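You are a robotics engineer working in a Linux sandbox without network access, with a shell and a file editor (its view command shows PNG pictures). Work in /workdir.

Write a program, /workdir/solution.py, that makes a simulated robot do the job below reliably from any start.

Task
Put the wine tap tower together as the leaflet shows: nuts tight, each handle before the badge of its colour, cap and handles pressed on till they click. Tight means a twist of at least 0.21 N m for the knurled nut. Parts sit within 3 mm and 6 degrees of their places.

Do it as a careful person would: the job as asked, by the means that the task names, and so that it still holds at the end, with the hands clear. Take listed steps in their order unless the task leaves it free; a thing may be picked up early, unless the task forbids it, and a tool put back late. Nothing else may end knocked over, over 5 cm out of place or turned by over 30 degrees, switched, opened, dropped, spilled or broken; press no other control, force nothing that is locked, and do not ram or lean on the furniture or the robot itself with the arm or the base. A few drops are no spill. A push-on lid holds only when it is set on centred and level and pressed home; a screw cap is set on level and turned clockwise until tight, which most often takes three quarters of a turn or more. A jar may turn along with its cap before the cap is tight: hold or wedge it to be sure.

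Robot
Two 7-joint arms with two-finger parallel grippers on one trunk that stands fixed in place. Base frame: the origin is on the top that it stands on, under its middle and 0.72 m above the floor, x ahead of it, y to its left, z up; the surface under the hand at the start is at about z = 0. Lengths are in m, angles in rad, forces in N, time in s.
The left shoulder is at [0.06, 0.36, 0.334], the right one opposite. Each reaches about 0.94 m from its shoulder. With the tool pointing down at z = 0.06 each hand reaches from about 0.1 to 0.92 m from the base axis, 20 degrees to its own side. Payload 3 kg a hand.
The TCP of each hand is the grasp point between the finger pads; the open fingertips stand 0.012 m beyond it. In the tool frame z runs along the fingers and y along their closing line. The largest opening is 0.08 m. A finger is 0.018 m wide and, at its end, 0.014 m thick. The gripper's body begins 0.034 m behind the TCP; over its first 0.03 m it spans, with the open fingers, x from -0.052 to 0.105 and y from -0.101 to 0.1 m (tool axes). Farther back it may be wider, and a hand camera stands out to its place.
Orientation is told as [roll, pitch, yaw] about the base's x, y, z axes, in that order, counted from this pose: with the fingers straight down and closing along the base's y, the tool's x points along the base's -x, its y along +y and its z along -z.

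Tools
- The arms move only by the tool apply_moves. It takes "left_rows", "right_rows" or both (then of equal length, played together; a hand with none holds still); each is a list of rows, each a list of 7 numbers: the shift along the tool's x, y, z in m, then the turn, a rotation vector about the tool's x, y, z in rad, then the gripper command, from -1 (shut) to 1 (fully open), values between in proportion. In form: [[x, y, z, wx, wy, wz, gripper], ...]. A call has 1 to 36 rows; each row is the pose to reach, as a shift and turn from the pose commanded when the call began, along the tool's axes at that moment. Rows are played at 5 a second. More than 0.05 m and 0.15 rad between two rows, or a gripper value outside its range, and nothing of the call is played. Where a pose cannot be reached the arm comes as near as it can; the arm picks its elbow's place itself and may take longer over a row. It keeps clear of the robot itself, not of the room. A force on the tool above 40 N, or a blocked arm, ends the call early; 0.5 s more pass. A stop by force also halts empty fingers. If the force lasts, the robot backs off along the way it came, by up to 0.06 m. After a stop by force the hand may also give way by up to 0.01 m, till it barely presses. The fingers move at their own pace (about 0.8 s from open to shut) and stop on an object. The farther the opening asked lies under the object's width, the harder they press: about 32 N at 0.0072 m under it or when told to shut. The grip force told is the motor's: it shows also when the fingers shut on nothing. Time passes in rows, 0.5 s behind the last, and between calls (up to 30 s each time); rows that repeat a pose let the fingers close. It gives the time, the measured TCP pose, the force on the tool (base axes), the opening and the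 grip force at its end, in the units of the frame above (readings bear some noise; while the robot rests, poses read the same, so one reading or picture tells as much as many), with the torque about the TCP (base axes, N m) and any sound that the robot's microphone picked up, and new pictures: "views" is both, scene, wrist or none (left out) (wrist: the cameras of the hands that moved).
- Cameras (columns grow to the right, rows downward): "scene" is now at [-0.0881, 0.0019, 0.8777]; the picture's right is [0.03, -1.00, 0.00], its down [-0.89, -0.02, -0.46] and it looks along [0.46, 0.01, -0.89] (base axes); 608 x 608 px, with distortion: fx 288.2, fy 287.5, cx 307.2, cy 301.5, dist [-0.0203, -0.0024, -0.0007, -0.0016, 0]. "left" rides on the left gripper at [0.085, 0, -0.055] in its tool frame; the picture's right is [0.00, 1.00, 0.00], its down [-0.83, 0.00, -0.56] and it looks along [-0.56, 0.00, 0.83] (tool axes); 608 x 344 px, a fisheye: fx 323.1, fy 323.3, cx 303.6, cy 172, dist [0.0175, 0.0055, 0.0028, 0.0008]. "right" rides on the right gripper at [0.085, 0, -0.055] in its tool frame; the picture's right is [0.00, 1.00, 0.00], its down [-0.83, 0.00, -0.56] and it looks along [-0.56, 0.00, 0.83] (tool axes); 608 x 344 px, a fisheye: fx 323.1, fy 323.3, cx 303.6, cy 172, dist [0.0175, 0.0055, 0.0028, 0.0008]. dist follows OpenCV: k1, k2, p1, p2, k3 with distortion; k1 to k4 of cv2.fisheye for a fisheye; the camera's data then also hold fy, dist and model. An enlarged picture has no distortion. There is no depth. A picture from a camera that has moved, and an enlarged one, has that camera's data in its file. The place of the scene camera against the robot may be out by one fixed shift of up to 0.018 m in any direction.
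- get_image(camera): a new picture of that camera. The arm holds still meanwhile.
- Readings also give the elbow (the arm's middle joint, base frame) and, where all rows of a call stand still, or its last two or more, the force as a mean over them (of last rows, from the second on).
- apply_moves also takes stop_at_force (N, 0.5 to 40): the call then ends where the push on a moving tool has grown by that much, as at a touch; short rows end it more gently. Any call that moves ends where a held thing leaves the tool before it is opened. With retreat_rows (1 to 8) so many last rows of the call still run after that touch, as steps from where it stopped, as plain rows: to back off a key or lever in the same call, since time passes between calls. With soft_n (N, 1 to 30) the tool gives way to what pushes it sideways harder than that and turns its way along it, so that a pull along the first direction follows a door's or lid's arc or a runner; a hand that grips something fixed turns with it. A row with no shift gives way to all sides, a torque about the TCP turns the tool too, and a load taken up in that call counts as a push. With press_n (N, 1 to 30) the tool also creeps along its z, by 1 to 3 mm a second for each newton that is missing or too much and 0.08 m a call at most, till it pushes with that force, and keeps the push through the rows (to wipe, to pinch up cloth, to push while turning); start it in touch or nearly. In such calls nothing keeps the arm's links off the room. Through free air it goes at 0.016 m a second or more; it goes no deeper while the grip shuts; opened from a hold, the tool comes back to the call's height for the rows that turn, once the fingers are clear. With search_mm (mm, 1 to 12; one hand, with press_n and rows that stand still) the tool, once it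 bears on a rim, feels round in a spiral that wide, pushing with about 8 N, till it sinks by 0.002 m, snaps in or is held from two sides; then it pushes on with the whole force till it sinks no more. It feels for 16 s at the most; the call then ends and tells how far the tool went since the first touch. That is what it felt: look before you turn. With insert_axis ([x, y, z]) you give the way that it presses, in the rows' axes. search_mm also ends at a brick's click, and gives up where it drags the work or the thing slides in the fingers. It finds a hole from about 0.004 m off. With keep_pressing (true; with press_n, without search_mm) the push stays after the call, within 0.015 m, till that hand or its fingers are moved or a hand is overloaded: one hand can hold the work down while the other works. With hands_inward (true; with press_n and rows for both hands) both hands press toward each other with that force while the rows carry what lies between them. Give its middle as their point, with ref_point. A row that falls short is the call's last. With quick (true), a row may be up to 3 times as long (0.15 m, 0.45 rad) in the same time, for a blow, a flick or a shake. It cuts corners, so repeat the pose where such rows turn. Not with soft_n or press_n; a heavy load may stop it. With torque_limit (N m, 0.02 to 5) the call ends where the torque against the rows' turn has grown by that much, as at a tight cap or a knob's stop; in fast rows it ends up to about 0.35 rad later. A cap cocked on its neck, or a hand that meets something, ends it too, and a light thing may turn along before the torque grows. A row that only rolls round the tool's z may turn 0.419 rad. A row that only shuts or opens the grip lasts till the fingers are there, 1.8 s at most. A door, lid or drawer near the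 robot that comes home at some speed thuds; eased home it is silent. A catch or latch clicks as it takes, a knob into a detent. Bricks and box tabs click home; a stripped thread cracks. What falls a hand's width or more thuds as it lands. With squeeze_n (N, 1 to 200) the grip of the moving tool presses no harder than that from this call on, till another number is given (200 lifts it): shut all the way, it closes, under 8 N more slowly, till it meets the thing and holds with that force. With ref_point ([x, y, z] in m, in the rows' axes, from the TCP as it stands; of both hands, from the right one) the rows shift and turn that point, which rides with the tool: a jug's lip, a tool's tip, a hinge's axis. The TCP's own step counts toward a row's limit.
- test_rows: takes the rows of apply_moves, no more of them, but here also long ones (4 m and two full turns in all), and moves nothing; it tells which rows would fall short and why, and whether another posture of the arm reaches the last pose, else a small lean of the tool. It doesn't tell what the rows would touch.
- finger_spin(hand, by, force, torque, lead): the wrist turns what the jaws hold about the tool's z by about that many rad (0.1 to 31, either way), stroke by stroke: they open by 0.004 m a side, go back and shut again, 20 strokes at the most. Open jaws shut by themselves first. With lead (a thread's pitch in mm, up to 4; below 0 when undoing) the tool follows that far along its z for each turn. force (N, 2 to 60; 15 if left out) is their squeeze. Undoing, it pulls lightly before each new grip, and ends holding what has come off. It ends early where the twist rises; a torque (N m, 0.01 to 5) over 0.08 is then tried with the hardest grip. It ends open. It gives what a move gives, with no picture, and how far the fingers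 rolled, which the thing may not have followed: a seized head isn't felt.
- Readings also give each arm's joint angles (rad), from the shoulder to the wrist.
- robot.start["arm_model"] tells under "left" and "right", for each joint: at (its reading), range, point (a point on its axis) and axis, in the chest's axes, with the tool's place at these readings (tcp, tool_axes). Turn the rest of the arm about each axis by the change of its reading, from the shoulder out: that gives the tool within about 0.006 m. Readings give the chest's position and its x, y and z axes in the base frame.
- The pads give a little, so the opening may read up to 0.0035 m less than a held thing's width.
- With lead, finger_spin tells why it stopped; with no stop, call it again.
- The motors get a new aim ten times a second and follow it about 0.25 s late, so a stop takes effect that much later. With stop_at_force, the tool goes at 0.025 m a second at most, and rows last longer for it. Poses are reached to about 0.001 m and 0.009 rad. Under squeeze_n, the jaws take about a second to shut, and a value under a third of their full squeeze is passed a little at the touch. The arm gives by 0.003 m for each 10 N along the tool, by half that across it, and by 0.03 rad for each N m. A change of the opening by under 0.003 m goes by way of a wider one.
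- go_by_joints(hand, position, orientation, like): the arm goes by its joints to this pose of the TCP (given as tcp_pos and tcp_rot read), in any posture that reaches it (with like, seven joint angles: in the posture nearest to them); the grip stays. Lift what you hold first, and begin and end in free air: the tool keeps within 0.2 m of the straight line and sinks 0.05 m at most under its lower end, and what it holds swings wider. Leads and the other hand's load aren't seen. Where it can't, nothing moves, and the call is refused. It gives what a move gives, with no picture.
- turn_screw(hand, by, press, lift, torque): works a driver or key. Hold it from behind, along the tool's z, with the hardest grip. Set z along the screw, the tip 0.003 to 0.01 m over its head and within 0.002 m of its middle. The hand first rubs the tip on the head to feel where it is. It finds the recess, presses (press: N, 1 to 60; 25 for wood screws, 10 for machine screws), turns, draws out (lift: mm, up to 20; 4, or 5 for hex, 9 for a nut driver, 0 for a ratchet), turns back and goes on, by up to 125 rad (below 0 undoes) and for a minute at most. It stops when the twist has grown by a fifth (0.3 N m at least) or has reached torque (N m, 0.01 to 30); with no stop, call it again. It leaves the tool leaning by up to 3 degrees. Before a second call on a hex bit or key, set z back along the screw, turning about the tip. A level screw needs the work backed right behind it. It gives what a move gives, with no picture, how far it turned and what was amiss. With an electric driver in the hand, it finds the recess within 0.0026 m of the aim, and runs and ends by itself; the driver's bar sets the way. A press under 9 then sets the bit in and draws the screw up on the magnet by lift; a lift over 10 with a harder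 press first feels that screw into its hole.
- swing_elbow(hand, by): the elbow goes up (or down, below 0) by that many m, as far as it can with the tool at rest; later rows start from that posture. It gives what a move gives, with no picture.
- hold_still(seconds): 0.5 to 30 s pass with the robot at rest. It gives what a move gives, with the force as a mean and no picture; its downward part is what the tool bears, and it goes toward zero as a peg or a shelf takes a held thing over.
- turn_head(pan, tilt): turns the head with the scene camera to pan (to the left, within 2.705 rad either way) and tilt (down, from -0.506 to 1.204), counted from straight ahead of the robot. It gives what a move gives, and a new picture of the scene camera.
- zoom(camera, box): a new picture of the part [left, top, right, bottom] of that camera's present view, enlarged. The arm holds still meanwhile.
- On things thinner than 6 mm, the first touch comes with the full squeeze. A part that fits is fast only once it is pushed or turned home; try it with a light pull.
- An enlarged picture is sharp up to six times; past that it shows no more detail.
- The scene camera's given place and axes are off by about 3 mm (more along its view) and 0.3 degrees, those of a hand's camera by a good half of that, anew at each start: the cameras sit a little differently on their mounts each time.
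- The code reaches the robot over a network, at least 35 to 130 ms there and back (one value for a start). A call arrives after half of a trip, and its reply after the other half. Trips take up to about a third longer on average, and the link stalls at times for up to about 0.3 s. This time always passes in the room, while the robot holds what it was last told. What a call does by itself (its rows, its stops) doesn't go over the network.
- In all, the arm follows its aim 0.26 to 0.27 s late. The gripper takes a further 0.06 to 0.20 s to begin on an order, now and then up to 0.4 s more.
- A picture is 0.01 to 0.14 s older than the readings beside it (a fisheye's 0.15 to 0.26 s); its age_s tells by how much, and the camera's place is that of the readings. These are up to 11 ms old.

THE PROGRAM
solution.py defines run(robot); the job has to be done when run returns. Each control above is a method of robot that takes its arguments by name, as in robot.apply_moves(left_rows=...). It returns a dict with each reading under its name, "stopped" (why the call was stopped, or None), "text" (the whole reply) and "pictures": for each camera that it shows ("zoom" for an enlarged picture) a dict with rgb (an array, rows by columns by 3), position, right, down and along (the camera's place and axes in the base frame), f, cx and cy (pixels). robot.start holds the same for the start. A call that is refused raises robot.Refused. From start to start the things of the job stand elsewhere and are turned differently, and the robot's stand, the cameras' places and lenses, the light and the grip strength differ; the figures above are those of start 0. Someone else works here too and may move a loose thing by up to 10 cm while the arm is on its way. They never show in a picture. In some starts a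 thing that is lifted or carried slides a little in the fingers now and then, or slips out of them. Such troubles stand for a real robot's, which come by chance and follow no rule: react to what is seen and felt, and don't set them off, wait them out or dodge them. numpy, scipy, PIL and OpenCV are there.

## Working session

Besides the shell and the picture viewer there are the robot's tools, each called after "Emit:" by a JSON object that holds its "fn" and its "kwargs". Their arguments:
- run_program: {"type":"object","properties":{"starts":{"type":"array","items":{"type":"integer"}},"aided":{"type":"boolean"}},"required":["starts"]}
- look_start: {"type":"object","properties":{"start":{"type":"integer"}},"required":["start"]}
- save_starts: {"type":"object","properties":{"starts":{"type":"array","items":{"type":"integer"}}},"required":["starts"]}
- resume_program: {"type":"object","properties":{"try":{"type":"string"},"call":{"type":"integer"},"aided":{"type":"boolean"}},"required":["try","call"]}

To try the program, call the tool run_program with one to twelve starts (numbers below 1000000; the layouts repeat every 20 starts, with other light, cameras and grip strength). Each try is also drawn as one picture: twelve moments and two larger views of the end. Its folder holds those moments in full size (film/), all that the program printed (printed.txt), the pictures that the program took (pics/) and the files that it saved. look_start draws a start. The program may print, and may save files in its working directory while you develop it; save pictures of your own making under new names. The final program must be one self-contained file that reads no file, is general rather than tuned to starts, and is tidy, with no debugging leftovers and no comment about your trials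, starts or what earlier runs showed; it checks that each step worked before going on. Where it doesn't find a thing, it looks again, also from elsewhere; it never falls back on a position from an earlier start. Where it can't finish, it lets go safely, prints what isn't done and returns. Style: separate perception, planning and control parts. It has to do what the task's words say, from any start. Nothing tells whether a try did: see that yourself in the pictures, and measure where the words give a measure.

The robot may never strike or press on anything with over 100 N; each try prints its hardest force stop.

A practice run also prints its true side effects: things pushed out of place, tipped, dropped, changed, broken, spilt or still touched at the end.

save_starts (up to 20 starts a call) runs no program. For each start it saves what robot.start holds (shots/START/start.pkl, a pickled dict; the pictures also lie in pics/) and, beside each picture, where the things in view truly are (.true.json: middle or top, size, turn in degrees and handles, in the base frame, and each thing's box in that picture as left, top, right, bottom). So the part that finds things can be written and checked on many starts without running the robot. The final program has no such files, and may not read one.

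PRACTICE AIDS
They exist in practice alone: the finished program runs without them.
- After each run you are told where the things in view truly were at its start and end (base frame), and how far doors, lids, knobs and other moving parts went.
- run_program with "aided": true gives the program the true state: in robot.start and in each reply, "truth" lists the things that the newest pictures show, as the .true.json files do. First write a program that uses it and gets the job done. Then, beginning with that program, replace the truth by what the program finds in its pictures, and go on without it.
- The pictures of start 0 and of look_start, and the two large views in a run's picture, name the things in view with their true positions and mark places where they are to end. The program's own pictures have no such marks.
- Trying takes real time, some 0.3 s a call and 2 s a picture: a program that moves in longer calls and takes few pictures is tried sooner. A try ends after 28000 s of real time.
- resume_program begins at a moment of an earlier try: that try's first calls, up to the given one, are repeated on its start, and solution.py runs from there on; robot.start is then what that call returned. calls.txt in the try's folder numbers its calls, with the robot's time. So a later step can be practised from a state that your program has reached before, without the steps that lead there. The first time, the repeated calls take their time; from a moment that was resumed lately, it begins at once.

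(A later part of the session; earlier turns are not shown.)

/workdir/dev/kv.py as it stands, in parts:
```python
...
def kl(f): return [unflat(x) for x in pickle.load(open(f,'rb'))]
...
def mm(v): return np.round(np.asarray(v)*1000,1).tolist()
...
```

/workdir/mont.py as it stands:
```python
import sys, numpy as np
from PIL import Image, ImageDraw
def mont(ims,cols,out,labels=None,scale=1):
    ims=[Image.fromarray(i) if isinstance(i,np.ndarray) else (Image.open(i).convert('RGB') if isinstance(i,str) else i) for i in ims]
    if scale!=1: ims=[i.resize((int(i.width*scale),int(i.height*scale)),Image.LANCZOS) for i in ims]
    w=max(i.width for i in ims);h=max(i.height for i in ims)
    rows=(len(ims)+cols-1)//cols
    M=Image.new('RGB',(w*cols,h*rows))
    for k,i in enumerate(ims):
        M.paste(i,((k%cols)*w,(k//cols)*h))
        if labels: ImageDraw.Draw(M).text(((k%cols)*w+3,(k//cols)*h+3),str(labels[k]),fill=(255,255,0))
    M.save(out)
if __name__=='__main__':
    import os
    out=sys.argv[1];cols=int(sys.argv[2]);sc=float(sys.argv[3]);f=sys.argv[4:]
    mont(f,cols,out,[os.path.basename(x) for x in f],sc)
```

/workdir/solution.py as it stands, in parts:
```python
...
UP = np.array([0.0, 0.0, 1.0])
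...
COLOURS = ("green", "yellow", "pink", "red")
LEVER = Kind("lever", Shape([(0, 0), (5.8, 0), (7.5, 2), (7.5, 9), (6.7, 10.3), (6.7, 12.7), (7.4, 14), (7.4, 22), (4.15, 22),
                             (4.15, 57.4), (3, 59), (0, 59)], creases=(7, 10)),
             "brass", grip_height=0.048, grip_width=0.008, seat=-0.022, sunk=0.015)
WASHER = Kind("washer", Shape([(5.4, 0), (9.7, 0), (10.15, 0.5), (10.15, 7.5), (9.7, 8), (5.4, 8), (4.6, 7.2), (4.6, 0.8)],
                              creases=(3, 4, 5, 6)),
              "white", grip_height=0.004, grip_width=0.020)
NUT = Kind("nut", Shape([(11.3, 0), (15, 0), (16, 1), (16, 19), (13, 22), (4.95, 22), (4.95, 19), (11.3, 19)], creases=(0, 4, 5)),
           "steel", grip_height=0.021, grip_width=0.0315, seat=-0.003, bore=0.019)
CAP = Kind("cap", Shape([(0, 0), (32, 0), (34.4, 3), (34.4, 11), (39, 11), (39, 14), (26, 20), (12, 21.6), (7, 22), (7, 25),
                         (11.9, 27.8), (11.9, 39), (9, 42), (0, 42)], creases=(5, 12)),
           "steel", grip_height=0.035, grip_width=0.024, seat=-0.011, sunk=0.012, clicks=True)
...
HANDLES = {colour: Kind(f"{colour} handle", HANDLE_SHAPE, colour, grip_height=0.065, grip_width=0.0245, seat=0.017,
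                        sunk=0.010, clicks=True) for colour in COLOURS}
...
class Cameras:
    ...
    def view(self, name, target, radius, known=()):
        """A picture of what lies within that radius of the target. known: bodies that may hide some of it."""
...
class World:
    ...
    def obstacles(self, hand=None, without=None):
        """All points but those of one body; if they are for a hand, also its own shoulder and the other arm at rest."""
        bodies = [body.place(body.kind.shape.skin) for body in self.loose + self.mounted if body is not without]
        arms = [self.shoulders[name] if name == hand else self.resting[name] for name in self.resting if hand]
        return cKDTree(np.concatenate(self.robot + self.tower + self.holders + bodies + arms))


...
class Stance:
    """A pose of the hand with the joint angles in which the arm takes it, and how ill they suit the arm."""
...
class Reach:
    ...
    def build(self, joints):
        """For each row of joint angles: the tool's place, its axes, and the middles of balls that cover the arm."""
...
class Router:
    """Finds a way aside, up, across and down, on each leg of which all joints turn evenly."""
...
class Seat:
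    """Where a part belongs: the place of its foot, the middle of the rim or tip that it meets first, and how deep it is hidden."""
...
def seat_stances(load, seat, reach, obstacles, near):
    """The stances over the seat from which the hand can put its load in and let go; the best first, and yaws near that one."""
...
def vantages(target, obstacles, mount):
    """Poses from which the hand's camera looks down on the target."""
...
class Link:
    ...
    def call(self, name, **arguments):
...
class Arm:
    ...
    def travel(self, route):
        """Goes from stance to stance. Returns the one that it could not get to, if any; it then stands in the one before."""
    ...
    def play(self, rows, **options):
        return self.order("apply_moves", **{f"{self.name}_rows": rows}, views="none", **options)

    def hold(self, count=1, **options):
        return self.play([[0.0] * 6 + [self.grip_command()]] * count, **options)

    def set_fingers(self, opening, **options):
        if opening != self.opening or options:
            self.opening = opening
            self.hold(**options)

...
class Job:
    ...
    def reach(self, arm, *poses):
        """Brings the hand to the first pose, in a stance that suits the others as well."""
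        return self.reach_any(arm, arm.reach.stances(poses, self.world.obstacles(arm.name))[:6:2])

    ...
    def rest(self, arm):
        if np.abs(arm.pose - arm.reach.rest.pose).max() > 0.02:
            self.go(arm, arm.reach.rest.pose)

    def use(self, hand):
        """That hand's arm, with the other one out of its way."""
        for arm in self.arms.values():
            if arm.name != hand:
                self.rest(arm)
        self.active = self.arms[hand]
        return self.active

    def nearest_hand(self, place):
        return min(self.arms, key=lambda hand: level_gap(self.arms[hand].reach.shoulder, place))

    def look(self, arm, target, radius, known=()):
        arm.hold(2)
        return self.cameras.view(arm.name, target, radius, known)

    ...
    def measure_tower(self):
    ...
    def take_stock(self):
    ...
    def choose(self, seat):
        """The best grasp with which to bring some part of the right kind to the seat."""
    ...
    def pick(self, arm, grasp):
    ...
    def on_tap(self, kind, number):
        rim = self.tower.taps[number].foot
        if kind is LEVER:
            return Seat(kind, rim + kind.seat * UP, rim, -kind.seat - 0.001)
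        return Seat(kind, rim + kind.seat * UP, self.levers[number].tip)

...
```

View /workdir/runs/029_start16/film.png

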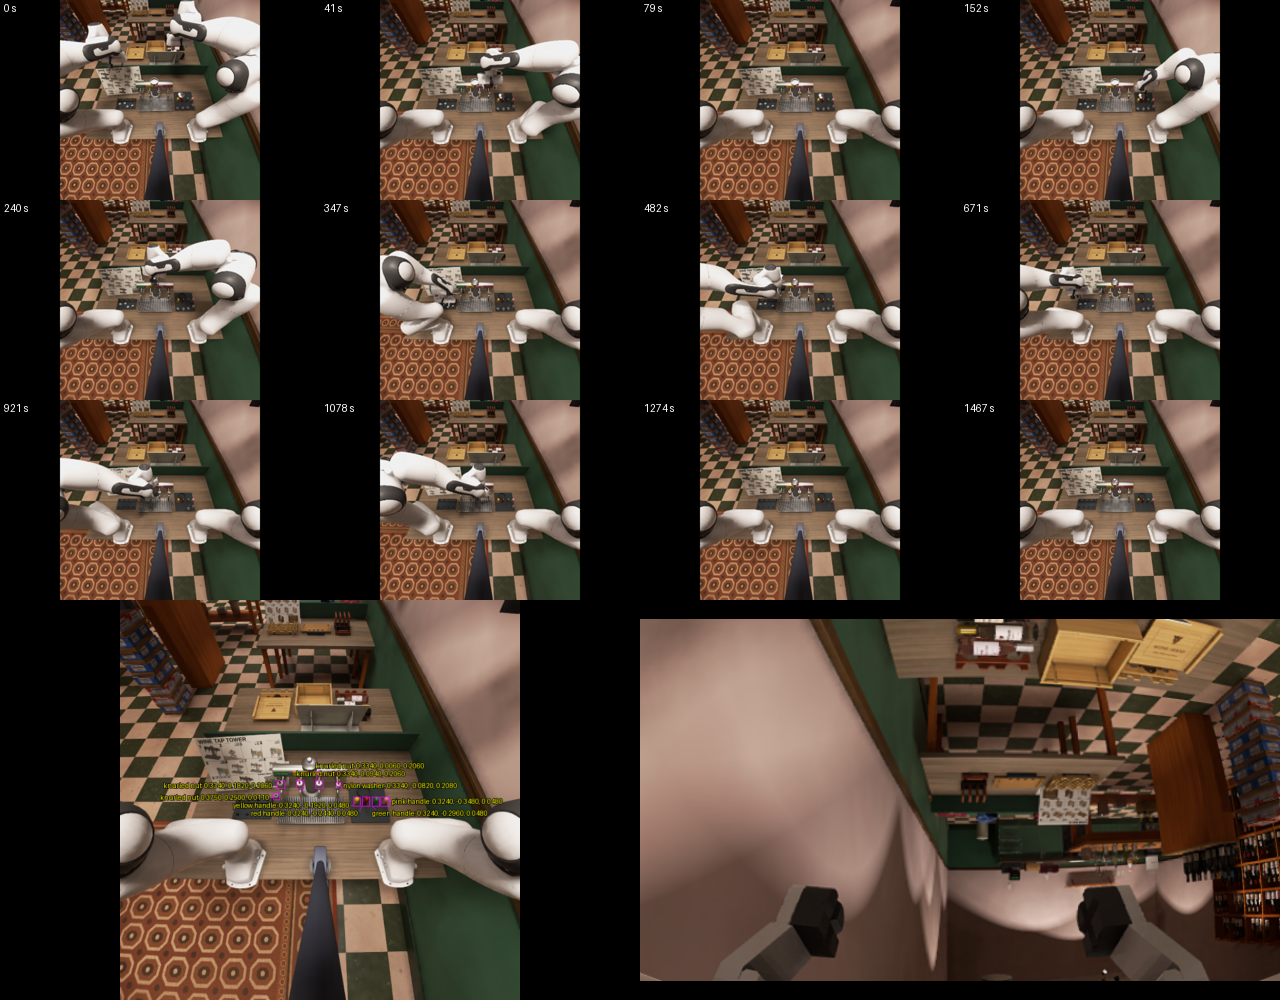

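```bash
cd /workdir && python3 - <<'E'
exec(open('dev/kv.py').read())
for f,k in (('runs/029_start8/k0753_surveyF.pkl','yellow'),('runs/029_start8/k0831_surveyF.pkl','pink'),('runs/029_start14/k0179_surveyF.pkl','nut')):
    views,found,tr=kl(f)
    print([t for t in tr if k in t['name'] and t['tilt']>10],[(mm(b.middle),round(math.degrees(math.atan2(b.axis[1],b.axis[0])))) for b in found if b.tilt>1], [v.eye for v in views])
E
cat > dev/e18.py <<'E'

# ---- experiment: drop parts on purpose and record where they end
import pickle as _pickle, traceback as _tb
np.set_printoptions(precision=3, suppress=True, linewidth=200)
def _flat(v,arm=None):
    h=(arm.position,arm.axes,arm.width) if arm else (np.array([0,0,5.]),np.eye(3),0.08)
    return ('V',cv2.imencode('.png',v.rgb)[1],v.focus,v.centre,v.eye,v.axes,*h)
def _heads(job):
    for a in job.arms.values(): job.rest(a)
    vs=[_flat(job.cameras.view('scene',np.array([0.30,y,0.0]),0.22)) for y in (0.33,0.02,-0.31)]
    return vs,job.link.call('get_image',camera='scene').get('truth')
def run(robot):
    job=Job(robot); rng=np.random.default_rng(int(abs(robot.start['left_tcp_pos'][0])*1e4))
    job.measure_tower(); job.take_stock()
    job.levers={n:job.on_tap(LEVER,n).body for n in range(4)}
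    vs,before=_heads(job); _pickle.dump([vs,before],open('ref.pkl','wb'))
    kinds=[CAP,LEVER,WASHER,NUT,LEVER,WASHER,NUT,HANDLES[COLOURS[rng.integers(4)]],[LEVER,WASHER,NUT][rng.integers(3)]]
    kinds.append(HANDLES[rng.choice([c for c in COLOURS if HANDLES[c] not in kinds])])
    for i,kind in enumerate(kinds):
        try:
            rim=job.tower.column.foot
            seat=Seat(CAP, rim + CAP.seat * UP, rim, CAP.sunk) if kind is CAP else job.on_tap(kind,int(rng.integers(4)))
            g=job.choose(seat); arm=job.use(g.hand); job.pick(arm,g); job.hints.clear()
            router=Router(arm.reach,arm.width,job.world.obstacles(arm.name),arm.load)
            route=next(filter(None,(router.route(arm.stance,s) for s in seat_stances(arm.load,seat,arm.reach,job.world.obstacles(arm.name),arm.pose[3])[:4])))
            way=[arm.stance]+route
            w=np.array([1+1.5*np.abs(a.joints-b.joints).max() for a,b in zip(way,way[1:])]); k=rng.choice(len(w),p=w/w.sum())
            u=rng.uniform(0.05,0.95); s=u*u*(3-2*u); speed=min(0.24,6*u*(1-u)*np.linalg.norm(way[k+1].pose[:3]-way[k].pose[:3])/(w[k]-0.5))
            def at(s):
                q=way[k].joints+(way[k+1].joints-way[k].joints)*s; p,ax,_=(e[0] for e in arm.reach.build(q[None]))
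                return Stance(np.array([*p,math.atan2(-ax[0,1],ax[1,1]),math.atan2(ax[2,0],-ax[2,2])]),q)
            L=np.linalg.norm(way[k+1].pose[:3]-way[k].pose[:3]); ds=speed*0.2/max(L,0.01)
            s0=max(0.0,s-2*ds)
            arm.travel(route[:k]+[at(s0)])
            rows=arm.rows([at(min(1,s0+ds*n)).pose for n in range(1,5)])
            for r in rows[1:]: r[6]=(kind.grip_width+0.008)/0.04-1
            where=at(s).pose; arm.load=None; arm.opening=kind.grip_width+0.008
            try: arm.play(rows)
            except Trouble: arm.hold(2)
            job.link.call('hold_still',seconds=4)
        except Dropped as d:
            where=d.part.middle; arm.set_fingers(0.04); job.link.call('hold_still',seconds=3); print('real slip')
        except (Trouble,StopIteration) as t:
            print(i,kind.name,'skip',t)
            if job.active.load is not None: job.active.load=None; job.active.set_fingers(0.05); where=job.active.position
            else: continue
        try:
            vs,now=_heads(job)
            moved=[t for t in now if min(np.linalg.norm(np.array(t['centre'])-o['centre']) for o in before if o['name']==t['name'])>0.004] if all(any(o['name']==t['name'] for o in before) for t in now) else [t for t in now if not any(o['name']==t['name'] and np.linalg.norm(np.array(t['centre'])-o['centre'])<0.004 for o in before)]
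            mine=[t for t in moved if kind.name in t['name'] or kind.name.split()[-1] in t['name']]
            spot=np.array(mine[0]['centre'] if mine else [where[0]+0.1*(kind is not CAP),where[1],0])*[1,1,0]+0.02*UP+np.append(rng.uniform(-.04,.04,2),0)
            arm=job.use(job.nearest_hand(spot)); sv=[]; tr=[]
            for pose in vantages(spot, job.world.obstacles(), job.cameras.lenses[arm.name][1]):
                if (not sv or np.linalg.norm(pose[:3] - arm.position) > 0.09) and job.reach(arm, pose):
                    arm.set_fingers(0.08); sv.append(_flat(job.look(arm, spot, 0.17),arm)); tr+=job.link.readings.get('truth') or []
                if len(sv)==2: break
            _pickle.dump([kind.name,where,vs,now,moved,sv,tr],open(f'drop{i}.pkl','wb'))
            print(i,kind.name,np.round(where[:3],2),[(t['name'][-6:],t['centre'],t['tilt']) for t in moved])
            before=now
        except Trouble as t: print(i,'look',t)
    print('\n'*400,' '*3000)
E
cat src/[a-f]_*.py dev/e18.py > solution.py; python3 -m py_compile solution.py
```

```text
[{'name': 'yellow handle', 'centre': [0.28, -0.199, 0.019], 'size': [0.026, 0.026, 0.08], 'yaw': -87.0, 'tilt': 86, 'foot_top_z': [0.004, 0.034]}] [([278.9, -199.2, 20.5], -177), ([218.7, -113.3, 11.4], -180)] [array([ 0.2498, -0.1278,  0.4122]), array([ 0.2498, -0.2675,  0.4124])]
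[{'name': 'pink handle', 'centre': [0.364, -0.324, 0.019], 'size': [0.026, 0.026, 0.08], 'yaw': 111.0, 'tilt': 86, 'foot_top_z': [-0.001, 0.04]}] [([364.2, -324.9, 20.5], 23)] [array([ 0.3712, -0.2452,  0.4124]), array([ 0.371 , -0.3861,  0.4122])]
[{'name': 'knurled nut', 'centre': [0.294, -0.294, 0.024], 'size': [0.032, 0.032, 0.022], 'yaw': 62.0, 'tilt': 90, 'foot_top_z': [0.002, 0.047]}] [] [array([ 0.2456, -0.2259,  0.4077]), array([ 0.2459, -0.3655,  0.4076])]
```

Emit:
{"fn": "run_program", "kwargs": {"starts": [0,1,2,3,4,5,6,7,9,10,11,12], "aided": true}}

```text
start 0: the program ran to its end; ended at 567 s after 362 calls; force stops 0; side effects: tap nut on the floor; picture: runs/031_start0/film.png
truly, at the start (base frame, m): brass lever middle [0.344, 0.448, 0.038], turned -90.0 degrees; nylon washer middle [0.281, 0.437, 0.012], turned -94.0 degrees; brass lever middle [0.344, 0.396, 0.038], turned -90.0 degrees; nylon washer middle [0.284, 0.399, 0.012], turned -91.0 degrees; brass lever middle [0.344, 0.344, 0.038], turned -90.0 degrees; nylon washer middle [0.302, 0.331, 0.012], turned -107.0 degrees; brass lever middle [0.344, 0.292, 0.038], turned -90.0 degrees; nylon washer middle [0.264, 0.292, 0.02], turned -90.0 degrees; knurled nut middle [0.266, -0.184, 0.019], turned -88.0 degrees; green handle middle [0.324, -0.296, 0.048], turned -90.0 degrees; knurled nut middle [0.272, -0.242, 0.019], turned -94.0 degrees; yellow handle middle [0.324, -0.192, 0.048], turned -90.0 degrees; knurled nut middle [0.26, -0.293, 0.019], turned -84.0 degrees; pink handle middle [0.324, -0.348, 0.048], turned -90.0 degrees; knurled nut middle [0.272, -0.347, 0.019], turned -85.0 degrees; red handle middle [0.324, -0.244, 0.048], turned -90.0 degrees
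truly, at the end (base frame, m): brass lever middle [0.344, 0.448, 0.038], turned -90.0 degrees; nylon washer middle [0.281, 0.437, 0.012], turned -94.0 degrees; brass lever middle [0.402, 0.382, 0.007], turned -26.0 degrees; nylon washer middle [0.284, 0.399, 0.012], turned -91.0 degrees; brass lever middle [0.335, 0.355, 0.052], turned -91.0 degrees; nylon washer middle [0.43, 0.273, 0.01], turned 33.0 degrees; brass lever middle [0.344, 0.292, 0.038], turned -90.0 degrees; nylon washer middle [0.348, 0.119, 0.017], turned -153.0 degrees; knurled nut middle [-0.418, 0.311, -0.698], turned -18.0 degrees; green handle middle [0.324, -0.296, 0.048], turned -90.0 degrees; knurled nut middle [0.283, -0.236, 0.019], turned -104.0 degrees; yellow handle middle [0.356, -0.028, 0.053], turned -119.0 degrees; pink handle middle [0.324, -0.348, 0.048], turned -90.0 degrees; knurled nut middle [0.272, -0.347, 0.019], turned -85.0 degrees; red handle middle [0.342, -0.183, 0.019], turned -154.0 degrees; tower cap middle [0.405, -0.258, 0.039], turned -94.0 degrees

start 1: the program ran to its end; ended at 573 s after 368 calls; force stops 0; side effects: none; picture: runs/031_start1/film.png
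truly, at the start (base frame, m): brass lever middle [0.344, 0.448, 0.038], turned -90.0 degrees; nylon washer middle [0.284, 0.447, 0.012], turned -85.0 degrees; brass lever middle [0.344, 0.396, 0.038], turned -90.0 degrees; nylon washer middle [0.301, 0.337, 0.012], turned -108.0 degrees; brass lever middle [0.344, 0.344, 0.038], turned -90.0 degrees; nylon washer middle [0.306, 0.297, 0.012], turned -76.0 degrees; brass lever middle [0.344, 0.292, 0.038], turned -90.0 degrees; nylon washer middle [0.264, 0.292, 0.02], turned -90.0 degrees; knurled nut middle [0.233, -0.186, 0.019], turned -89.0 degrees; green handle middle [0.324, -0.296, 0.048], turned -90.0 degrees; knurled nut middle [0.262, -0.241, 0.019], turned -92.0 degrees; yellow handle middle [0.324, -0.192, 0.048], turned -90.0 degrees; knurled nut middle [0.249, -0.296, 0.019], turned -85.0 degrees; pink handle middle [0.324, -0.348, 0.048], turned -90.0 degrees; knurled nut middle [0.259, -0.352, 0.019], turned -64.0 degrees; red handle middle [0.324, -0.244, 0.048], turned -90.0 degrees
truly, at the end (base frame, m): brass lever middle [0.344, 0.448, 0.038], turned -90.0 degrees; nylon washer middle [0.284, 0.447, 0.012], turned -85.0 degrees; brass lever middle [0.287, 0.391, 0.015], turned 20.0 degrees; nylon washer middle [0.315, 0.338, 0.012], turned -113.0 degrees; brass lever middle [0.261, 0.359, 0.014], turned -88.0 degrees; nylon washer middle [0.317, 0.309, 0.012], turned -77.0 degrees; brass lever middle [0.344, 0.292, 0.038], turned -90.0 degrees; nylon washer middle [0.359, 0.251, 0.004], turned -49.0 degrees; knurled nut middle [0.266, -0.153, 0.016], turned 1.0 degrees; green handle middle [0.369, -0.152, 0.015], turned 141.0 degrees; knurled nut middle [0.262, -0.241, 0.019], turned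 -92.0 degrees; yellow handle middle [0.324, -0.192, 0.048], turned -90.0 degrees; knurled nut middle [0.249, -0.296, 0.019], turned -85.0 degrees; pink handle middle [0.324, -0.348, 0.048], turned -90.0 degrees; knurled nut middle [0.259, -0.352, 0.019], turned -64.0 degrees; red handle middle [0.423, -0.237, 0.027], turned 135.0 degrees

start 2: the program ran to its end; ended at 555 s after 342 calls; force stops 0; side effects: tap nut on the floor; picture: runs/031_start2/film.png
truly, at the start (base frame, m): brass lever middle [0.344, 0.448, 0.038], turned -90.0 degrees; nylon washer middle [0.3, 0.39, 0.012], turned -89.0 degrees; brass lever middle [0.344, 0.396, 0.038], turned -90.0 degrees; nylon washer middle [0.264, 0.396, 0.02], turned -90.0 degrees; brass lever middle [0.344, 0.344, 0.038], turned -90.0 degrees; nylon washer middle [0.304, 0.333, 0.012], turned -52.0 degrees; brass lever middle [0.344, 0.292, 0.038], turned -90.0 degrees; nylon washer middle [0.264, 0.292, 0.02], turned -90.0 degrees; knurled nut middle [0.244, -0.192, 0.019], turned -90.0 degrees; green handle middle [0.324, -0.296, 0.048], turned -90.0 degrees; knurled nut middle [0.24, -0.246, 0.019], turned -92.0 degrees; yellow handle middle [0.324, -0.192, 0.048], turned -90.0 degrees; knurled nut middle [0.244, -0.299, 0.019], turned -85.0 degrees; pink handle middle [0.324, -0.348, 0.048], turned -90.0 degrees; knurled nut middle [0.24, -0.356, 0.019], turned -87.0 degrees; red handle middle [0.324, -0.244, 0.048], turned -90.0 degrees
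truly, at the end (base frame, m): brass lever middle [0.344, 0.448, 0.038], turned -90.0 degrees; nylon washer middle [0.3, 0.391, 0.012], turned -89.0 degrees; brass lever middle [0.421, 0.121, 0.216], turned -89.0 degrees; nylon washer middle [0.305, 0.373, 0.018], turned 50.0 degrees; brass lever middle [0.258, 0.366, 0.015], turned -89.0 degrees; nylon washer middle [0.295, 0.071, 0.022], turned 151.0 degrees; brass lever middle [0.344, 0.292, 0.038], turned -90.0 degrees; nylon washer middle [0.265, 0.293, 0.02], turned -85.0 degrees; green handle middle [0.351, -0.227, 0.048], turned -92.0 degrees; knurled nut middle [0.238, -0.251, 0.019], turned -90.0 degrees; yellow handle middle [0.324, -0.192, 0.048], turned -90.0 degrees; knurled nut middle [0.244, -0.299, 0.019], turned -85.0 degrees; pink handle middle [0.324, -0.348, 0.048], turned -90.0 degrees; knurled nut middle [0.24, -0.356, 0.019], turned -87.0 degrees; red handle middle [0.324, -0.244, 0.048], turned -90.0 degrees; tower cap middle [0.659, -0.213, 0.021], turned -22.0 degrees

start 3: the program ran to its end; ended at 580 s after 353 calls; force stops 0; side effects: none; picture: runs/031_start3/film.png
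truly, at the start (base frame, m): brass lever middle [0.344, 0.448, 0.038], turned -90.0 degrees; nylon washer middle [0.302, 0.39, 0.012], turned -100.0 degrees; brass lever middle [0.344, 0.396, 0.038], turned -90.0 degrees; nylon washer middle [0.264, 0.396, 0.02], turned -90.0 degrees; brass lever middle [0.344, 0.344, 0.038], turned -90.0 degrees; nylon washer middle [0.302, 0.334, 0.012], turned -96.0 degrees; brass lever middle [0.344, 0.292, 0.038], turned -90.0 degrees; nylon washer middle [0.264, 0.292, 0.02], turned -90.0 degrees; knurled nut middle [0.263, -0.187, 0.019], turned -95.0 degrees; green handle middle [0.324, -0.296, 0.048], turned -90.0 degrees; knurled nut middle [0.256, -0.243, 0.019], turned -90.0 degrees; yellow handle middle [0.324, -0.192, 0.048], turned -90.0 degrees; knurled nut middle [0.244, -0.296, 0.019], turned -90.0 degrees; pink handle middle [0.324, -0.348, 0.048], turned -90.0 degrees; knurled nut middle [0.26, -0.35, 0.019], turned -79.0 degrees; red handle middle [0.324, -0.244, 0.048], turned -90.0 degrees
truly, at the end (base frame, m): brass lever middle [0.344, 0.448, 0.038], turned -90.0 degrees; nylon washer middle [0.302, 0.39, 0.012], turned -100.0 degrees; brass lever middle [0.42, 0.406, 0.007], turned -25.0 degrees; nylon washer middle [0.382, 0.044, 0.009], turned -131.0 degrees; brass lever middle [0.293, 0.302, 0.015], turned 44.0 degrees; nylon washer middle [0.283, 0.292, 0.012], turned -109.0 degrees; brass lever middle [0.344, 0.292, 0.038], turned -90.0 degrees; nylon washer middle [0.264, 0.303, 0.018], turned -116.0 degrees; knurled nut middle [0.302, -0.192, 0.024], turned -95.0 degrees; green handle middle [0.324, -0.296, 0.048], turned -90.0 degrees; knurled nut middle [0.304, -0.225, 0.023], turned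 -31.0 degrees; yellow handle middle [0.614, -0.03, 0.011], turned -89.0 degrees; knurled nut middle [0.255, -0.277, 0.019], turned 101.0 degrees; pink handle middle [0.324, -0.348, 0.048], turned -90.0 degrees; knurled nut middle [0.26, -0.35, 0.019], turned -79.0 degrees; red handle middle [0.432, -0.018, 0.011], turned 69.0 degrees

start 4: the program ran to its end; ended at 501 s after 312 calls; force stops 0; side effects: none; picture: runs/031_start4/film.png
truly, at the start (base frame, m): brass lever middle [0.344, 0.448, 0.038], turned -90.0 degrees; nylon washer middle [0.301, 0.404, 0.012], turned -80.0 degrees; brass lever middle [0.344, 0.396, 0.038], turned -90.0 degrees; nylon washer middle [0.264, 0.396, 0.02], turned -90.0 degrees; brass lever middle [0.344, 0.344, 0.038], turned -90.0 degrees; nylon washer middle [0.297, 0.355, 0.012], turned -83.0 degrees; brass lever middle [0.344, 0.292, 0.038], turned -90.0 degrees; nylon washer middle [0.298, 0.306, 0.012], turned -85.0 degrees; knurled nut middle [0.265, -0.19, 0.019], turned -83.0 degrees; green handle middle [0.324, -0.296, 0.048], turned -90.0 degrees; knurled nut middle [0.246, -0.244, 0.019], turned -87.0 degrees; yellow handle middle [0.324, -0.192, 0.048], turned -90.0 degrees; knurled nut middle [0.244, -0.296, 0.019], turned -90.0 degrees; pink handle middle [0.324, -0.348, 0.048], turned -90.0 degrees; knurled nut middle [0.235, -0.358, 0.019], turned -89.0 degrees; red handle middle [0.324, -0.244, 0.048], turned -90.0 degrees
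truly, at the end (base frame, m): brass lever middle [0.344, 0.448, 0.038], turned -90.0 degrees; nylon washer middle [0.301, 0.404, 0.012], turned -80.0 degrees; brass lever middle [0.381, 0.388, 0.007], turned -173.0 degrees; nylon washer middle [0.264, 0.396, 0.02], turned -90.0 degrees; brass lever middle [0.298, 0.385, 0.015], turned 95.0 degrees; nylon washer middle [0.292, 0.34, 0.012], turned 110.0 degrees; brass lever middle [0.344, 0.292, 0.038], turned -90.0 degrees; nylon washer middle [0.298, 0.306, 0.012], turned -85.0 degrees; knurled nut middle [0.259, -0.057, 0.023], turned -69.0 degrees; green handle middle [0.352, -0.235, 0.048], turned -90.0 degrees; knurled nut middle [0.235, -0.234, 0.019], turned -87.0 degrees; yellow handle middle [0.344, -0.17, 0.02], turned -178.0 degrees; knurled nut middle [0.244, -0.296, 0.019], turned -90.0 degrees; pink handle middle [0.324, -0.348, 0.048], turned -90.0 degrees; knurled nut middle [0.235, -0.358, 0.019], turned -89.0 degrees; red handle middle [0.324, -0.244, 0.048], turned -90.0 degrees

start 5: the program ran to its end; ended at 602 s after 392 calls; force stops 0; side effects: tap nut on the floor; picture: runs/031_start5/film.png
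truly, at the start (base frame, m): brass lever middle [0.344, 0.448, 0.038], turned -90.0 degrees; nylon washer middle [0.307, 0.436, 0.012], turned -120.0 degrees; brass lever middle [0.344, 0.396, 0.038], turned -90.0 degrees; nylon washer middle [0.307, 0.337, 0.012], turned -97.0 degrees; brass lever middle [0.344, 0.344, 0.038], turned -90.0 degrees; nylon washer middle [0.266, 0.329, 0.016], turned -87.0 degrees; brass lever middle [0.344, 0.292, 0.038], turned -90.0 degrees; nylon washer middle [0.264, 0.292, 0.02], turned -90.0 degrees; knurled nut middle [0.257, -0.196, 0.019], turned -89.0 degrees; green handle middle [0.324, -0.296, 0.048], turned -90.0 degrees; knurled nut middle [0.244, -0.244, 0.019], turned -90.0 degrees; yellow handle middle [0.324, -0.192, 0.048], turned -90.0 degrees; knurled nut middle [0.249, -0.297, 0.019], turned -94.0 degrees; pink handle middle [0.324, -0.348, 0.048], turned -90.0 degrees; knurled nut middle [0.257, -0.358, 0.019], turned -84.0 degrees; red handle middle [0.324, -0.244, 0.048], turned -90.0 degrees
truly, at the end (base frame, m): brass lever middle [0.344, 0.448, 0.038], turned -90.0 degrees; nylon washer middle [0.307, 0.436, 0.012], turned -120.0 degrees; brass lever middle [0.463, 0.623, 0.007], turned -116.0 degrees; nylon washer middle [0.301, 0.158, 0.022], turned 34.0 degrees; brass lever middle [0.435, 0.399, 0.007], turned 42.0 degrees; nylon washer middle [0.304, 0.339, 0.012], turned 59.0 degrees; brass lever middle [0.344, 0.292, 0.038], turned -90.0 degrees; nylon washer middle [0.265, 0.293, 0.02], turned -87.0 degrees; knurled nut middle [0.298, -0.35, 0.019], turned 57.0 degrees; green handle middle [0.324, -0.296, 0.048], turned -90.0 degrees; yellow handle middle [0.324, -0.192, 0.048], turned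 -90.0 degrees; knurled nut middle [0.249, -0.298, 0.019], turned -95.0 degrees; pink handle middle [0.324, -0.348, 0.048], turned -99.0 degrees; knurled nut middle [0.255, -0.371, 0.019], turned -100.0 degrees; red handle middle [0.384, -0.247, 0.026], turned 112.0 degrees; tower cap middle [0.414, -0.284, 0.041], turned -90.0 degrees

start 6: the program ran to its end; ended at 594 s after 390 calls; force stops 0; side effects: none; picture: runs/031_start6/film.png
truly, at the start (base frame, m): brass lever middle [0.344, 0.448, 0.038], turned -90.0 degrees; nylon washer middle [0.292, 0.433, 0.012], turned -83.0 degrees; brass lever middle [0.344, 0.396, 0.038], turned -90.0 degrees; nylon washer middle [0.304, 0.39, 0.012], turned -97.0 degrees; brass lever middle [0.344, 0.344, 0.038], turned -90.0 degrees; nylon washer middle [0.293, 0.345, 0.012], turned -89.0 degrees; brass lever middle [0.344, 0.292, 0.038], turned -90.0 degrees; nylon washer middle [0.294, 0.305, 0.012], turned -94.0 degrees; knurled nut middle [0.257, -0.197, 0.019], turned -92.0 degrees; green handle middle [0.324, -0.296, 0.048], turned -90.0 degrees; knurled nut middle [0.266, -0.246, 0.019], turned -91.0 degrees; yellow handle middle [0.324, -0.192, 0.048], turned -90.0 degrees; knurled nut middle [0.25, -0.295, 0.019], turned -87.0 degrees; pink handle middle [0.324, -0.348, 0.048], turned -90.0 degrees; knurled nut middle [0.251, -0.351, 0.019], turned -105.0 degrees; red handle middle [0.324, -0.244, 0.048], turned -90.0 degrees
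truly, at the end (base frame, m): brass lever middle [0.344, 0.448, 0.038], turned -90.0 degrees; nylon washer middle [0.292, 0.433, 0.012], turned -83.0 degrees; brass lever middle [0.264, -0.033, 0.019], turned 92.0 degrees; nylon washer middle [0.307, 0.386, 0.012], turned -101.0 degrees; brass lever middle [0.415, 0.393, 0.007], turned -27.0 degrees; nylon washer middle [0.35, 0.057, 0.017], turned -89.0 degrees; brass lever middle [0.343, 0.291, 0.038], turned -91.0 degrees; nylon washer middle [0.276, 0.333, 0.018], turned -38.0 degrees; knurled nut middle [0.227, -0.178, 0.019], turned -117.0 degrees; green handle middle [0.389, -0.131, 0.011], turned -34.0 degrees; knurled nut middle [0.266, -0.246, 0.019], turned -91.0 degrees; yellow handle middle [0.313, -0.019, 0.024], turned -172.0 degrees; knurled nut middle [0.25, -0.295, 0.019], turned -87.0 degrees; pink handle middle [0.324, -0.348, 0.048], turned -90.0 degrees; knurled nut middle [0.269, -0.406, 0.011], turned 142.0 degrees; red handle middle [0.324, -0.244, 0.048], turned -90.0 degrees

start 7: the program ran to its end; ended at 552 s after 339 calls; force stops 0; side effects: none; picture: runs/031_start7/film.png
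truly, at the start (base frame, m): brass lever middle [0.344, 0.448, 0.038], turned -90.0 degrees; nylon washer middle [0.276, 0.432, 0.012], turned -91.0 degrees; brass lever middle [0.344, 0.396, 0.038], turned -90.0 degrees; nylon washer middle [0.302, 0.359, 0.012], turned -101.0 degrees; brass lever middle [0.344, 0.344, 0.038], turned -90.0 degrees; nylon washer middle [0.264, 0.344, 0.02], turned -90.0 degrees; brass lever middle [0.344, 0.292, 0.038], turned -90.0 degrees; nylon washer middle [0.307, 0.31, 0.012], turned -69.0 degrees; knurled nut middle [0.266, -0.181, 0.019], turned -93.0 degrees; green handle middle [0.324, -0.296, 0.048], turned -90.0 degrees; knurled nut middle [0.237, -0.237, 0.019], turned -88.0 degrees; yellow handle middle [0.324, -0.192, 0.048], turned -90.0 degrees; knurled nut middle [0.242, -0.292, 0.019], turned -99.0 degrees; pink handle middle [0.324, -0.348, 0.048], turned -90.0 degrees; knurled nut middle [0.26, -0.347, 0.019], turned -92.0 degrees; red handle middle [0.324, -0.244, 0.048], turned -90.0 degrees
truly, at the end (base frame, m): brass lever middle [0.344, 0.448, 0.038], turned -90.0 degrees; nylon washer middle [0.276, 0.432, 0.012], turned -91.0 degrees; brass lever middle [0.338, 0.125, 0.02], turned 178.0 degrees; nylon washer middle [0.296, 0.355, 0.012], turned -54.0 degrees; brass lever middle [0.421, 0.366, 0.007], turned -107.0 degrees; nylon washer middle [0.271, 0.368, 0.012], turned -157.0 degrees; brass lever middle [0.344, 0.292, 0.038], turned -90.0 degrees; nylon washer middle [0.307, 0.31, 0.012], turned -69.0 degrees; knurled nut middle [0.266, -0.181, 0.019], turned -93.0 degrees; green handle middle [0.352, -0.24, 0.048], turned -87.0 degrees; knurled nut middle [0.235, -0.263, 0.019], turned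 -92.0 degrees; yellow handle middle [0.407, -0.062, 0.011], turned -15.0 degrees; knurled nut middle [0.242, -0.294, 0.019], turned -96.0 degrees; pink handle middle [0.324, -0.348, 0.048], turned -90.0 degrees; knurled nut middle [0.26, -0.347, 0.019], turned -92.0 degrees; red handle middle [0.324, -0.244, 0.048], turned -90.0 degrees

start 9: the program ran to its end; ended at 581 s after 368 calls; force stops 1, the hardest at 40 N; side effects: none; picture: runs/031_start9/film.png
truly, at the start (base frame, m): brass lever middle [0.344, 0.448, 0.038], turned -90.0 degrees; nylon washer middle [0.309, 0.422, 0.012], turned -94.0 degrees; brass lever middle [0.344, 0.396, 0.038], turned -90.0 degrees; nylon washer middle [0.301, 0.315, 0.012], turned -81.0 degrees; brass lever middle [0.344, 0.344, 0.038], turned -90.0 degrees; nylon washer middle [0.303, 0.355, 0.012], turned -91.0 degrees; brass lever middle [0.344, 0.292, 0.038], turned -90.0 degrees; nylon washer middle [0.264, 0.292, 0.02], turned -90.0 degrees; knurled nut middle [0.252, -0.187, 0.019], turned -85.0 degrees; green handle middle [0.324, -0.296, 0.048], turned -90.0 degrees; knurled nut middle [0.249, -0.243, 0.019], turned -87.0 degrees; yellow handle middle [0.324, -0.192, 0.048], turned -90.0 degrees; knurled nut middle [0.239, -0.294, 0.019], turned -84.0 degrees; pink handle middle [0.324, -0.348, 0.048], turned -90.0 degrees; knurled nut middle [0.241, -0.354, 0.019], turned -87.0 degrees; red handle middle [0.324, -0.244, 0.048], turned -90.0 degrees
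truly, at the end (base frame, m): brass lever middle [0.344, 0.448, 0.038], turned -90.0 degrees; nylon washer middle [0.309, 0.422, 0.012], turned -94.0 degrees; brass lever middle [0.359, 0.263, 0.018], turned 123.0 degrees; nylon washer middle [0.301, 0.315, 0.012], turned -81.0 degrees; brass lever middle [0.366, 0.237, 0.017], turned -159.0 degrees; nylon washer middle [0.303, 0.352, 0.012], turned -91.0 degrees; brass lever middle [0.344, 0.292, 0.038], turned -90.0 degrees; nylon washer middle [0.195, 0.382, 0.01], turned 151.0 degrees; knurled nut middle [0.294, -0.349, 0.024], turned -36.0 degrees; green handle middle [0.305, -0.308, 0.048], turned -133.0 degrees; knurled nut middle [0.231, -0.217, 0.024], turned -71.0 degrees; yellow handle middle [0.39, -0.136, 0.015], turned 165.0 degrees; knurled nut middle [0.236, -0.297, 0.019], turned -83.0 degrees; pink handle middle [0.324, -0.348, 0.048], turned -60.0 degrees; knurled nut middle [0.241, -0.354, 0.019], turned -87.0 degrees; red handle middle [0.323, -0.244, 0.048], turned -89.0 degrees

start 10: the program ran to its end; ended at 564 s after 361 calls; force stops 0; side effects: none; picture: runs/031_start10/film.png
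truly, at the start (base frame, m): brass lever middle [0.344, 0.448, 0.038], turned -90.0 degrees; nylon washer middle [0.309, 0.44, 0.012], turned -103.0 degrees; brass lever middle [0.344, 0.396, 0.038], turned -90.0 degrees; nylon washer middle [0.299, 0.391, 0.012], turned -95.0 degrees; brass lever middle [0.344, 0.344, 0.038], turned -90.0 degrees; nylon washer middle [0.308, 0.336, 0.012], turned -109.0 degrees; brass lever middle [0.344, 0.292, 0.038], turned -90.0 degrees; nylon washer middle [0.264, 0.31, 0.012], turned -89.0 degrees; knurled nut middle [0.253, -0.19, 0.019], turned -109.0 degrees; green handle middle [0.324, -0.296, 0.048], turned -90.0 degrees; knurled nut middle [0.245, -0.248, 0.019], turned -88.0 degrees; yellow handle middle [0.324, -0.192, 0.048], turned -90.0 degrees; knurled nut middle [0.236, -0.297, 0.019], turned -86.0 degrees; pink handle middle [0.324, -0.348, 0.048], turned -90.0 degrees; knurled nut middle [0.252, -0.353, 0.019], turned -97.0 degrees; red handle middle [0.324, -0.244, 0.048], turned -90.0 degrees
truly, at the end (base frame, m): brass lever middle [0.381, 0.211, 0.007], turned -8.0 degrees; nylon washer middle [0.309, 0.44, 0.012], turned -103.0 degrees; brass lever middle [0.334, 0.094, 0.212], turned -92.0 degrees; nylon washer middle [0.299, 0.391, 0.012], turned -95.0 degrees; brass lever middle [0.268, 0.362, 0.015], turned -91.0 degrees; nylon washer middle [0.331, 0.243, 0.004], turned -108.0 degrees; brass lever middle [0.344, 0.292, 0.038], turned -90.0 degrees; nylon washer middle [0.264, 0.31, 0.012], turned -89.0 degrees; knurled nut middle [0.303, -0.277, 0.023], turned 121.0 degrees; green handle middle [0.226, -0.086, 0.024], turned 179.0 degrees; knurled nut middle [0.289, -0.156, 0.016], turned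 74.0 degrees; yellow handle middle [0.324, -0.192, 0.048], turned -90.0 degrees; knurled nut middle [0.236, -0.297, 0.019], turned -86.0 degrees; pink handle middle [0.352, -0.293, 0.048], turned -88.0 degrees; knurled nut middle [0.252, -0.353, 0.019], turned -97.0 degrees; red handle middle [0.324, -0.244, 0.048], turned -90.0 degrees

start 11: the program ran to its end; ended at 564 s after 366 calls; force stops 0; side effects: none; picture: runs/031_start11/film.png
truly, at the start (base frame, m): brass lever middle [0.344, 0.448, 0.038], turned -90.0 degrees; nylon washer middle [0.264, 0.448, 0.02], turned -90.0 degrees; brass lever middle [0.344, 0.396, 0.038], turned -90.0 degrees; nylon washer middle [0.282, 0.384, 0.012], turned -82.0 degrees; brass lever middle [0.344, 0.344, 0.038], turned -90.0 degrees; nylon washer middle [0.264, 0.344, 0.02], turned -90.0 degrees; brass lever middle [0.344, 0.292, 0.038], turned -90.0 degrees; nylon washer middle [0.302, 0.336, 0.012], turned -87.0 degrees; knurled nut middle [0.26, -0.191, 0.019], turned -101.0 degrees; green handle middle [0.324, -0.296, 0.048], turned -90.0 degrees; knurled nut middle [0.244, -0.244, 0.019], turned -90.0 degrees; yellow handle middle [0.324, -0.192, 0.048], turned -90.0 degrees; knurled nut middle [0.271, -0.293, 0.019], turned -86.0 degrees; pink handle middle [0.324, -0.348, 0.048], turned -90.0 degrees; knurled nut middle [0.252, -0.348, 0.019], turned -87.0 degrees; red handle middle [0.324, -0.244, 0.048], turned -90.0 degrees
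truly, at the end (base frame, m): brass lever middle [0.344, 0.448, 0.038], turned -90.0 degrees; nylon washer middle [0.542, 0.255, 0.007], turned -44.0 degrees; brass lever middle [0.416, 0.393, 0.007], turned -39.0 degrees; nylon washer middle [0.282, 0.384, 0.012], turned -82.0 degrees; brass lever middle [0.291, 0.367, 0.015], turned -94.0 degrees; nylon washer middle [0.282, 0.341, 0.012], turned 77.0 degrees; brass lever middle [0.344, 0.292, 0.038], turned -90.0 degrees; nylon washer middle [0.304, 0.335, 0.012], turned -85.0 degrees; knurled nut middle [0.236, -0.171, 0.019], turned -101.0 degrees; green handle middle [0.34, -0.336, 0.019], turned -160.0 degrees; knurled nut middle [0.188, -0.216, 0.011], turned 72.0 degrees; yellow handle middle [0.336, -0.147, 0.011], turned 157.0 degrees; knurled nut middle [0.287, -0.295, 0.019], turned -97.0 degrees; pink handle middle [0.324, -0.348, 0.048], turned -104.0 degrees; knurled nut middle [0.252, -0.348, 0.019], turned -87.0 degrees; red handle middle [0.324, -0.244, 0.048], turned -90.0 degrees

start 12: the program ran to its end; ended at 523 s after 334 calls; force stops 0; side effects: none; picture: runs/031_start12/film.png
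truly, at the start (base frame, m): brass lever middle [0.344, 0.448, 0.038], turned -90.0 degrees; nylon washer middle [0.3, 0.409, 0.012], turned -81.0 degrees; brass lever middle [0.344, 0.396, 0.038], turned -90.0 degrees; nylon washer middle [0.264, 0.396, 0.02], turned -90.0 degrees; brass lever middle [0.344, 0.344, 0.038], turned -90.0 degrees; nylon washer middle [0.307, 0.303, 0.012], turned -108.0 degrees; brass lever middle [0.344, 0.292, 0.038], turned -90.0 degrees; nylon washer middle [0.312, 0.351, 0.012], turned -90.0 degrees; knurled nut middle [0.274, -0.183, 0.019], turned -92.0 degrees; green handle middle [0.324, -0.296, 0.048], turned -90.0 degrees; knurled nut middle [0.254, -0.236, 0.019], turned -80.0 degrees; yellow handle middle [0.324, -0.192, 0.048], turned -90.0 degrees; knurled nut middle [0.249, -0.292, 0.019], turned -86.0 degrees; pink handle middle [0.324, -0.348, 0.048], turned -90.0 degrees; knurled nut middle [0.237, -0.348, 0.019], turned -82.0 degrees; red handle middle [0.324, -0.244, 0.048], turned -90.0 degrees
truly, at the end (base frame, m): brass lever middle [0.344, 0.448, 0.038], turned -90.0 degrees; nylon washer middle [0.297, 0.409, 0.012], turned -81.0 degrees; brass lever middle [0.42, 0.272, 0.026], turned -90.0 degrees; nylon washer middle [0.264, 0.396, 0.02], turned -90.0 degrees; brass lever middle [0.266, 0.374, 0.015], turned -85.0 degrees; nylon washer middle [0.307, 0.303, 0.012], turned -108.0 degrees; brass lever middle [0.344, 0.292, 0.038], turned -90.0 degrees; nylon washer middle [0.308, 0.342, 0.012], turned -101.0 degrees; knurled nut middle [0.275, -0.183, 0.019], turned -92.0 degrees; green handle middle [0.324, -0.296, 0.048], turned -90.0 degrees; knurled nut middle [0.13, -0.227, 0.011], turned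 -69.0 degrees; yellow handle middle [0.346, -0.123, 0.026], turned 174.0 degrees; knurled nut middle [0.243, -0.247, 0.019], turned -85.0 degrees; pink handle middle [0.338, -0.323, 0.048], turned -92.0 degrees; knurled nut middle [0.237, -0.348, 0.019], turned -82.0 degrees; red handle middle [0.324, -0.244, 0.048], turned -90.0 degrees
```

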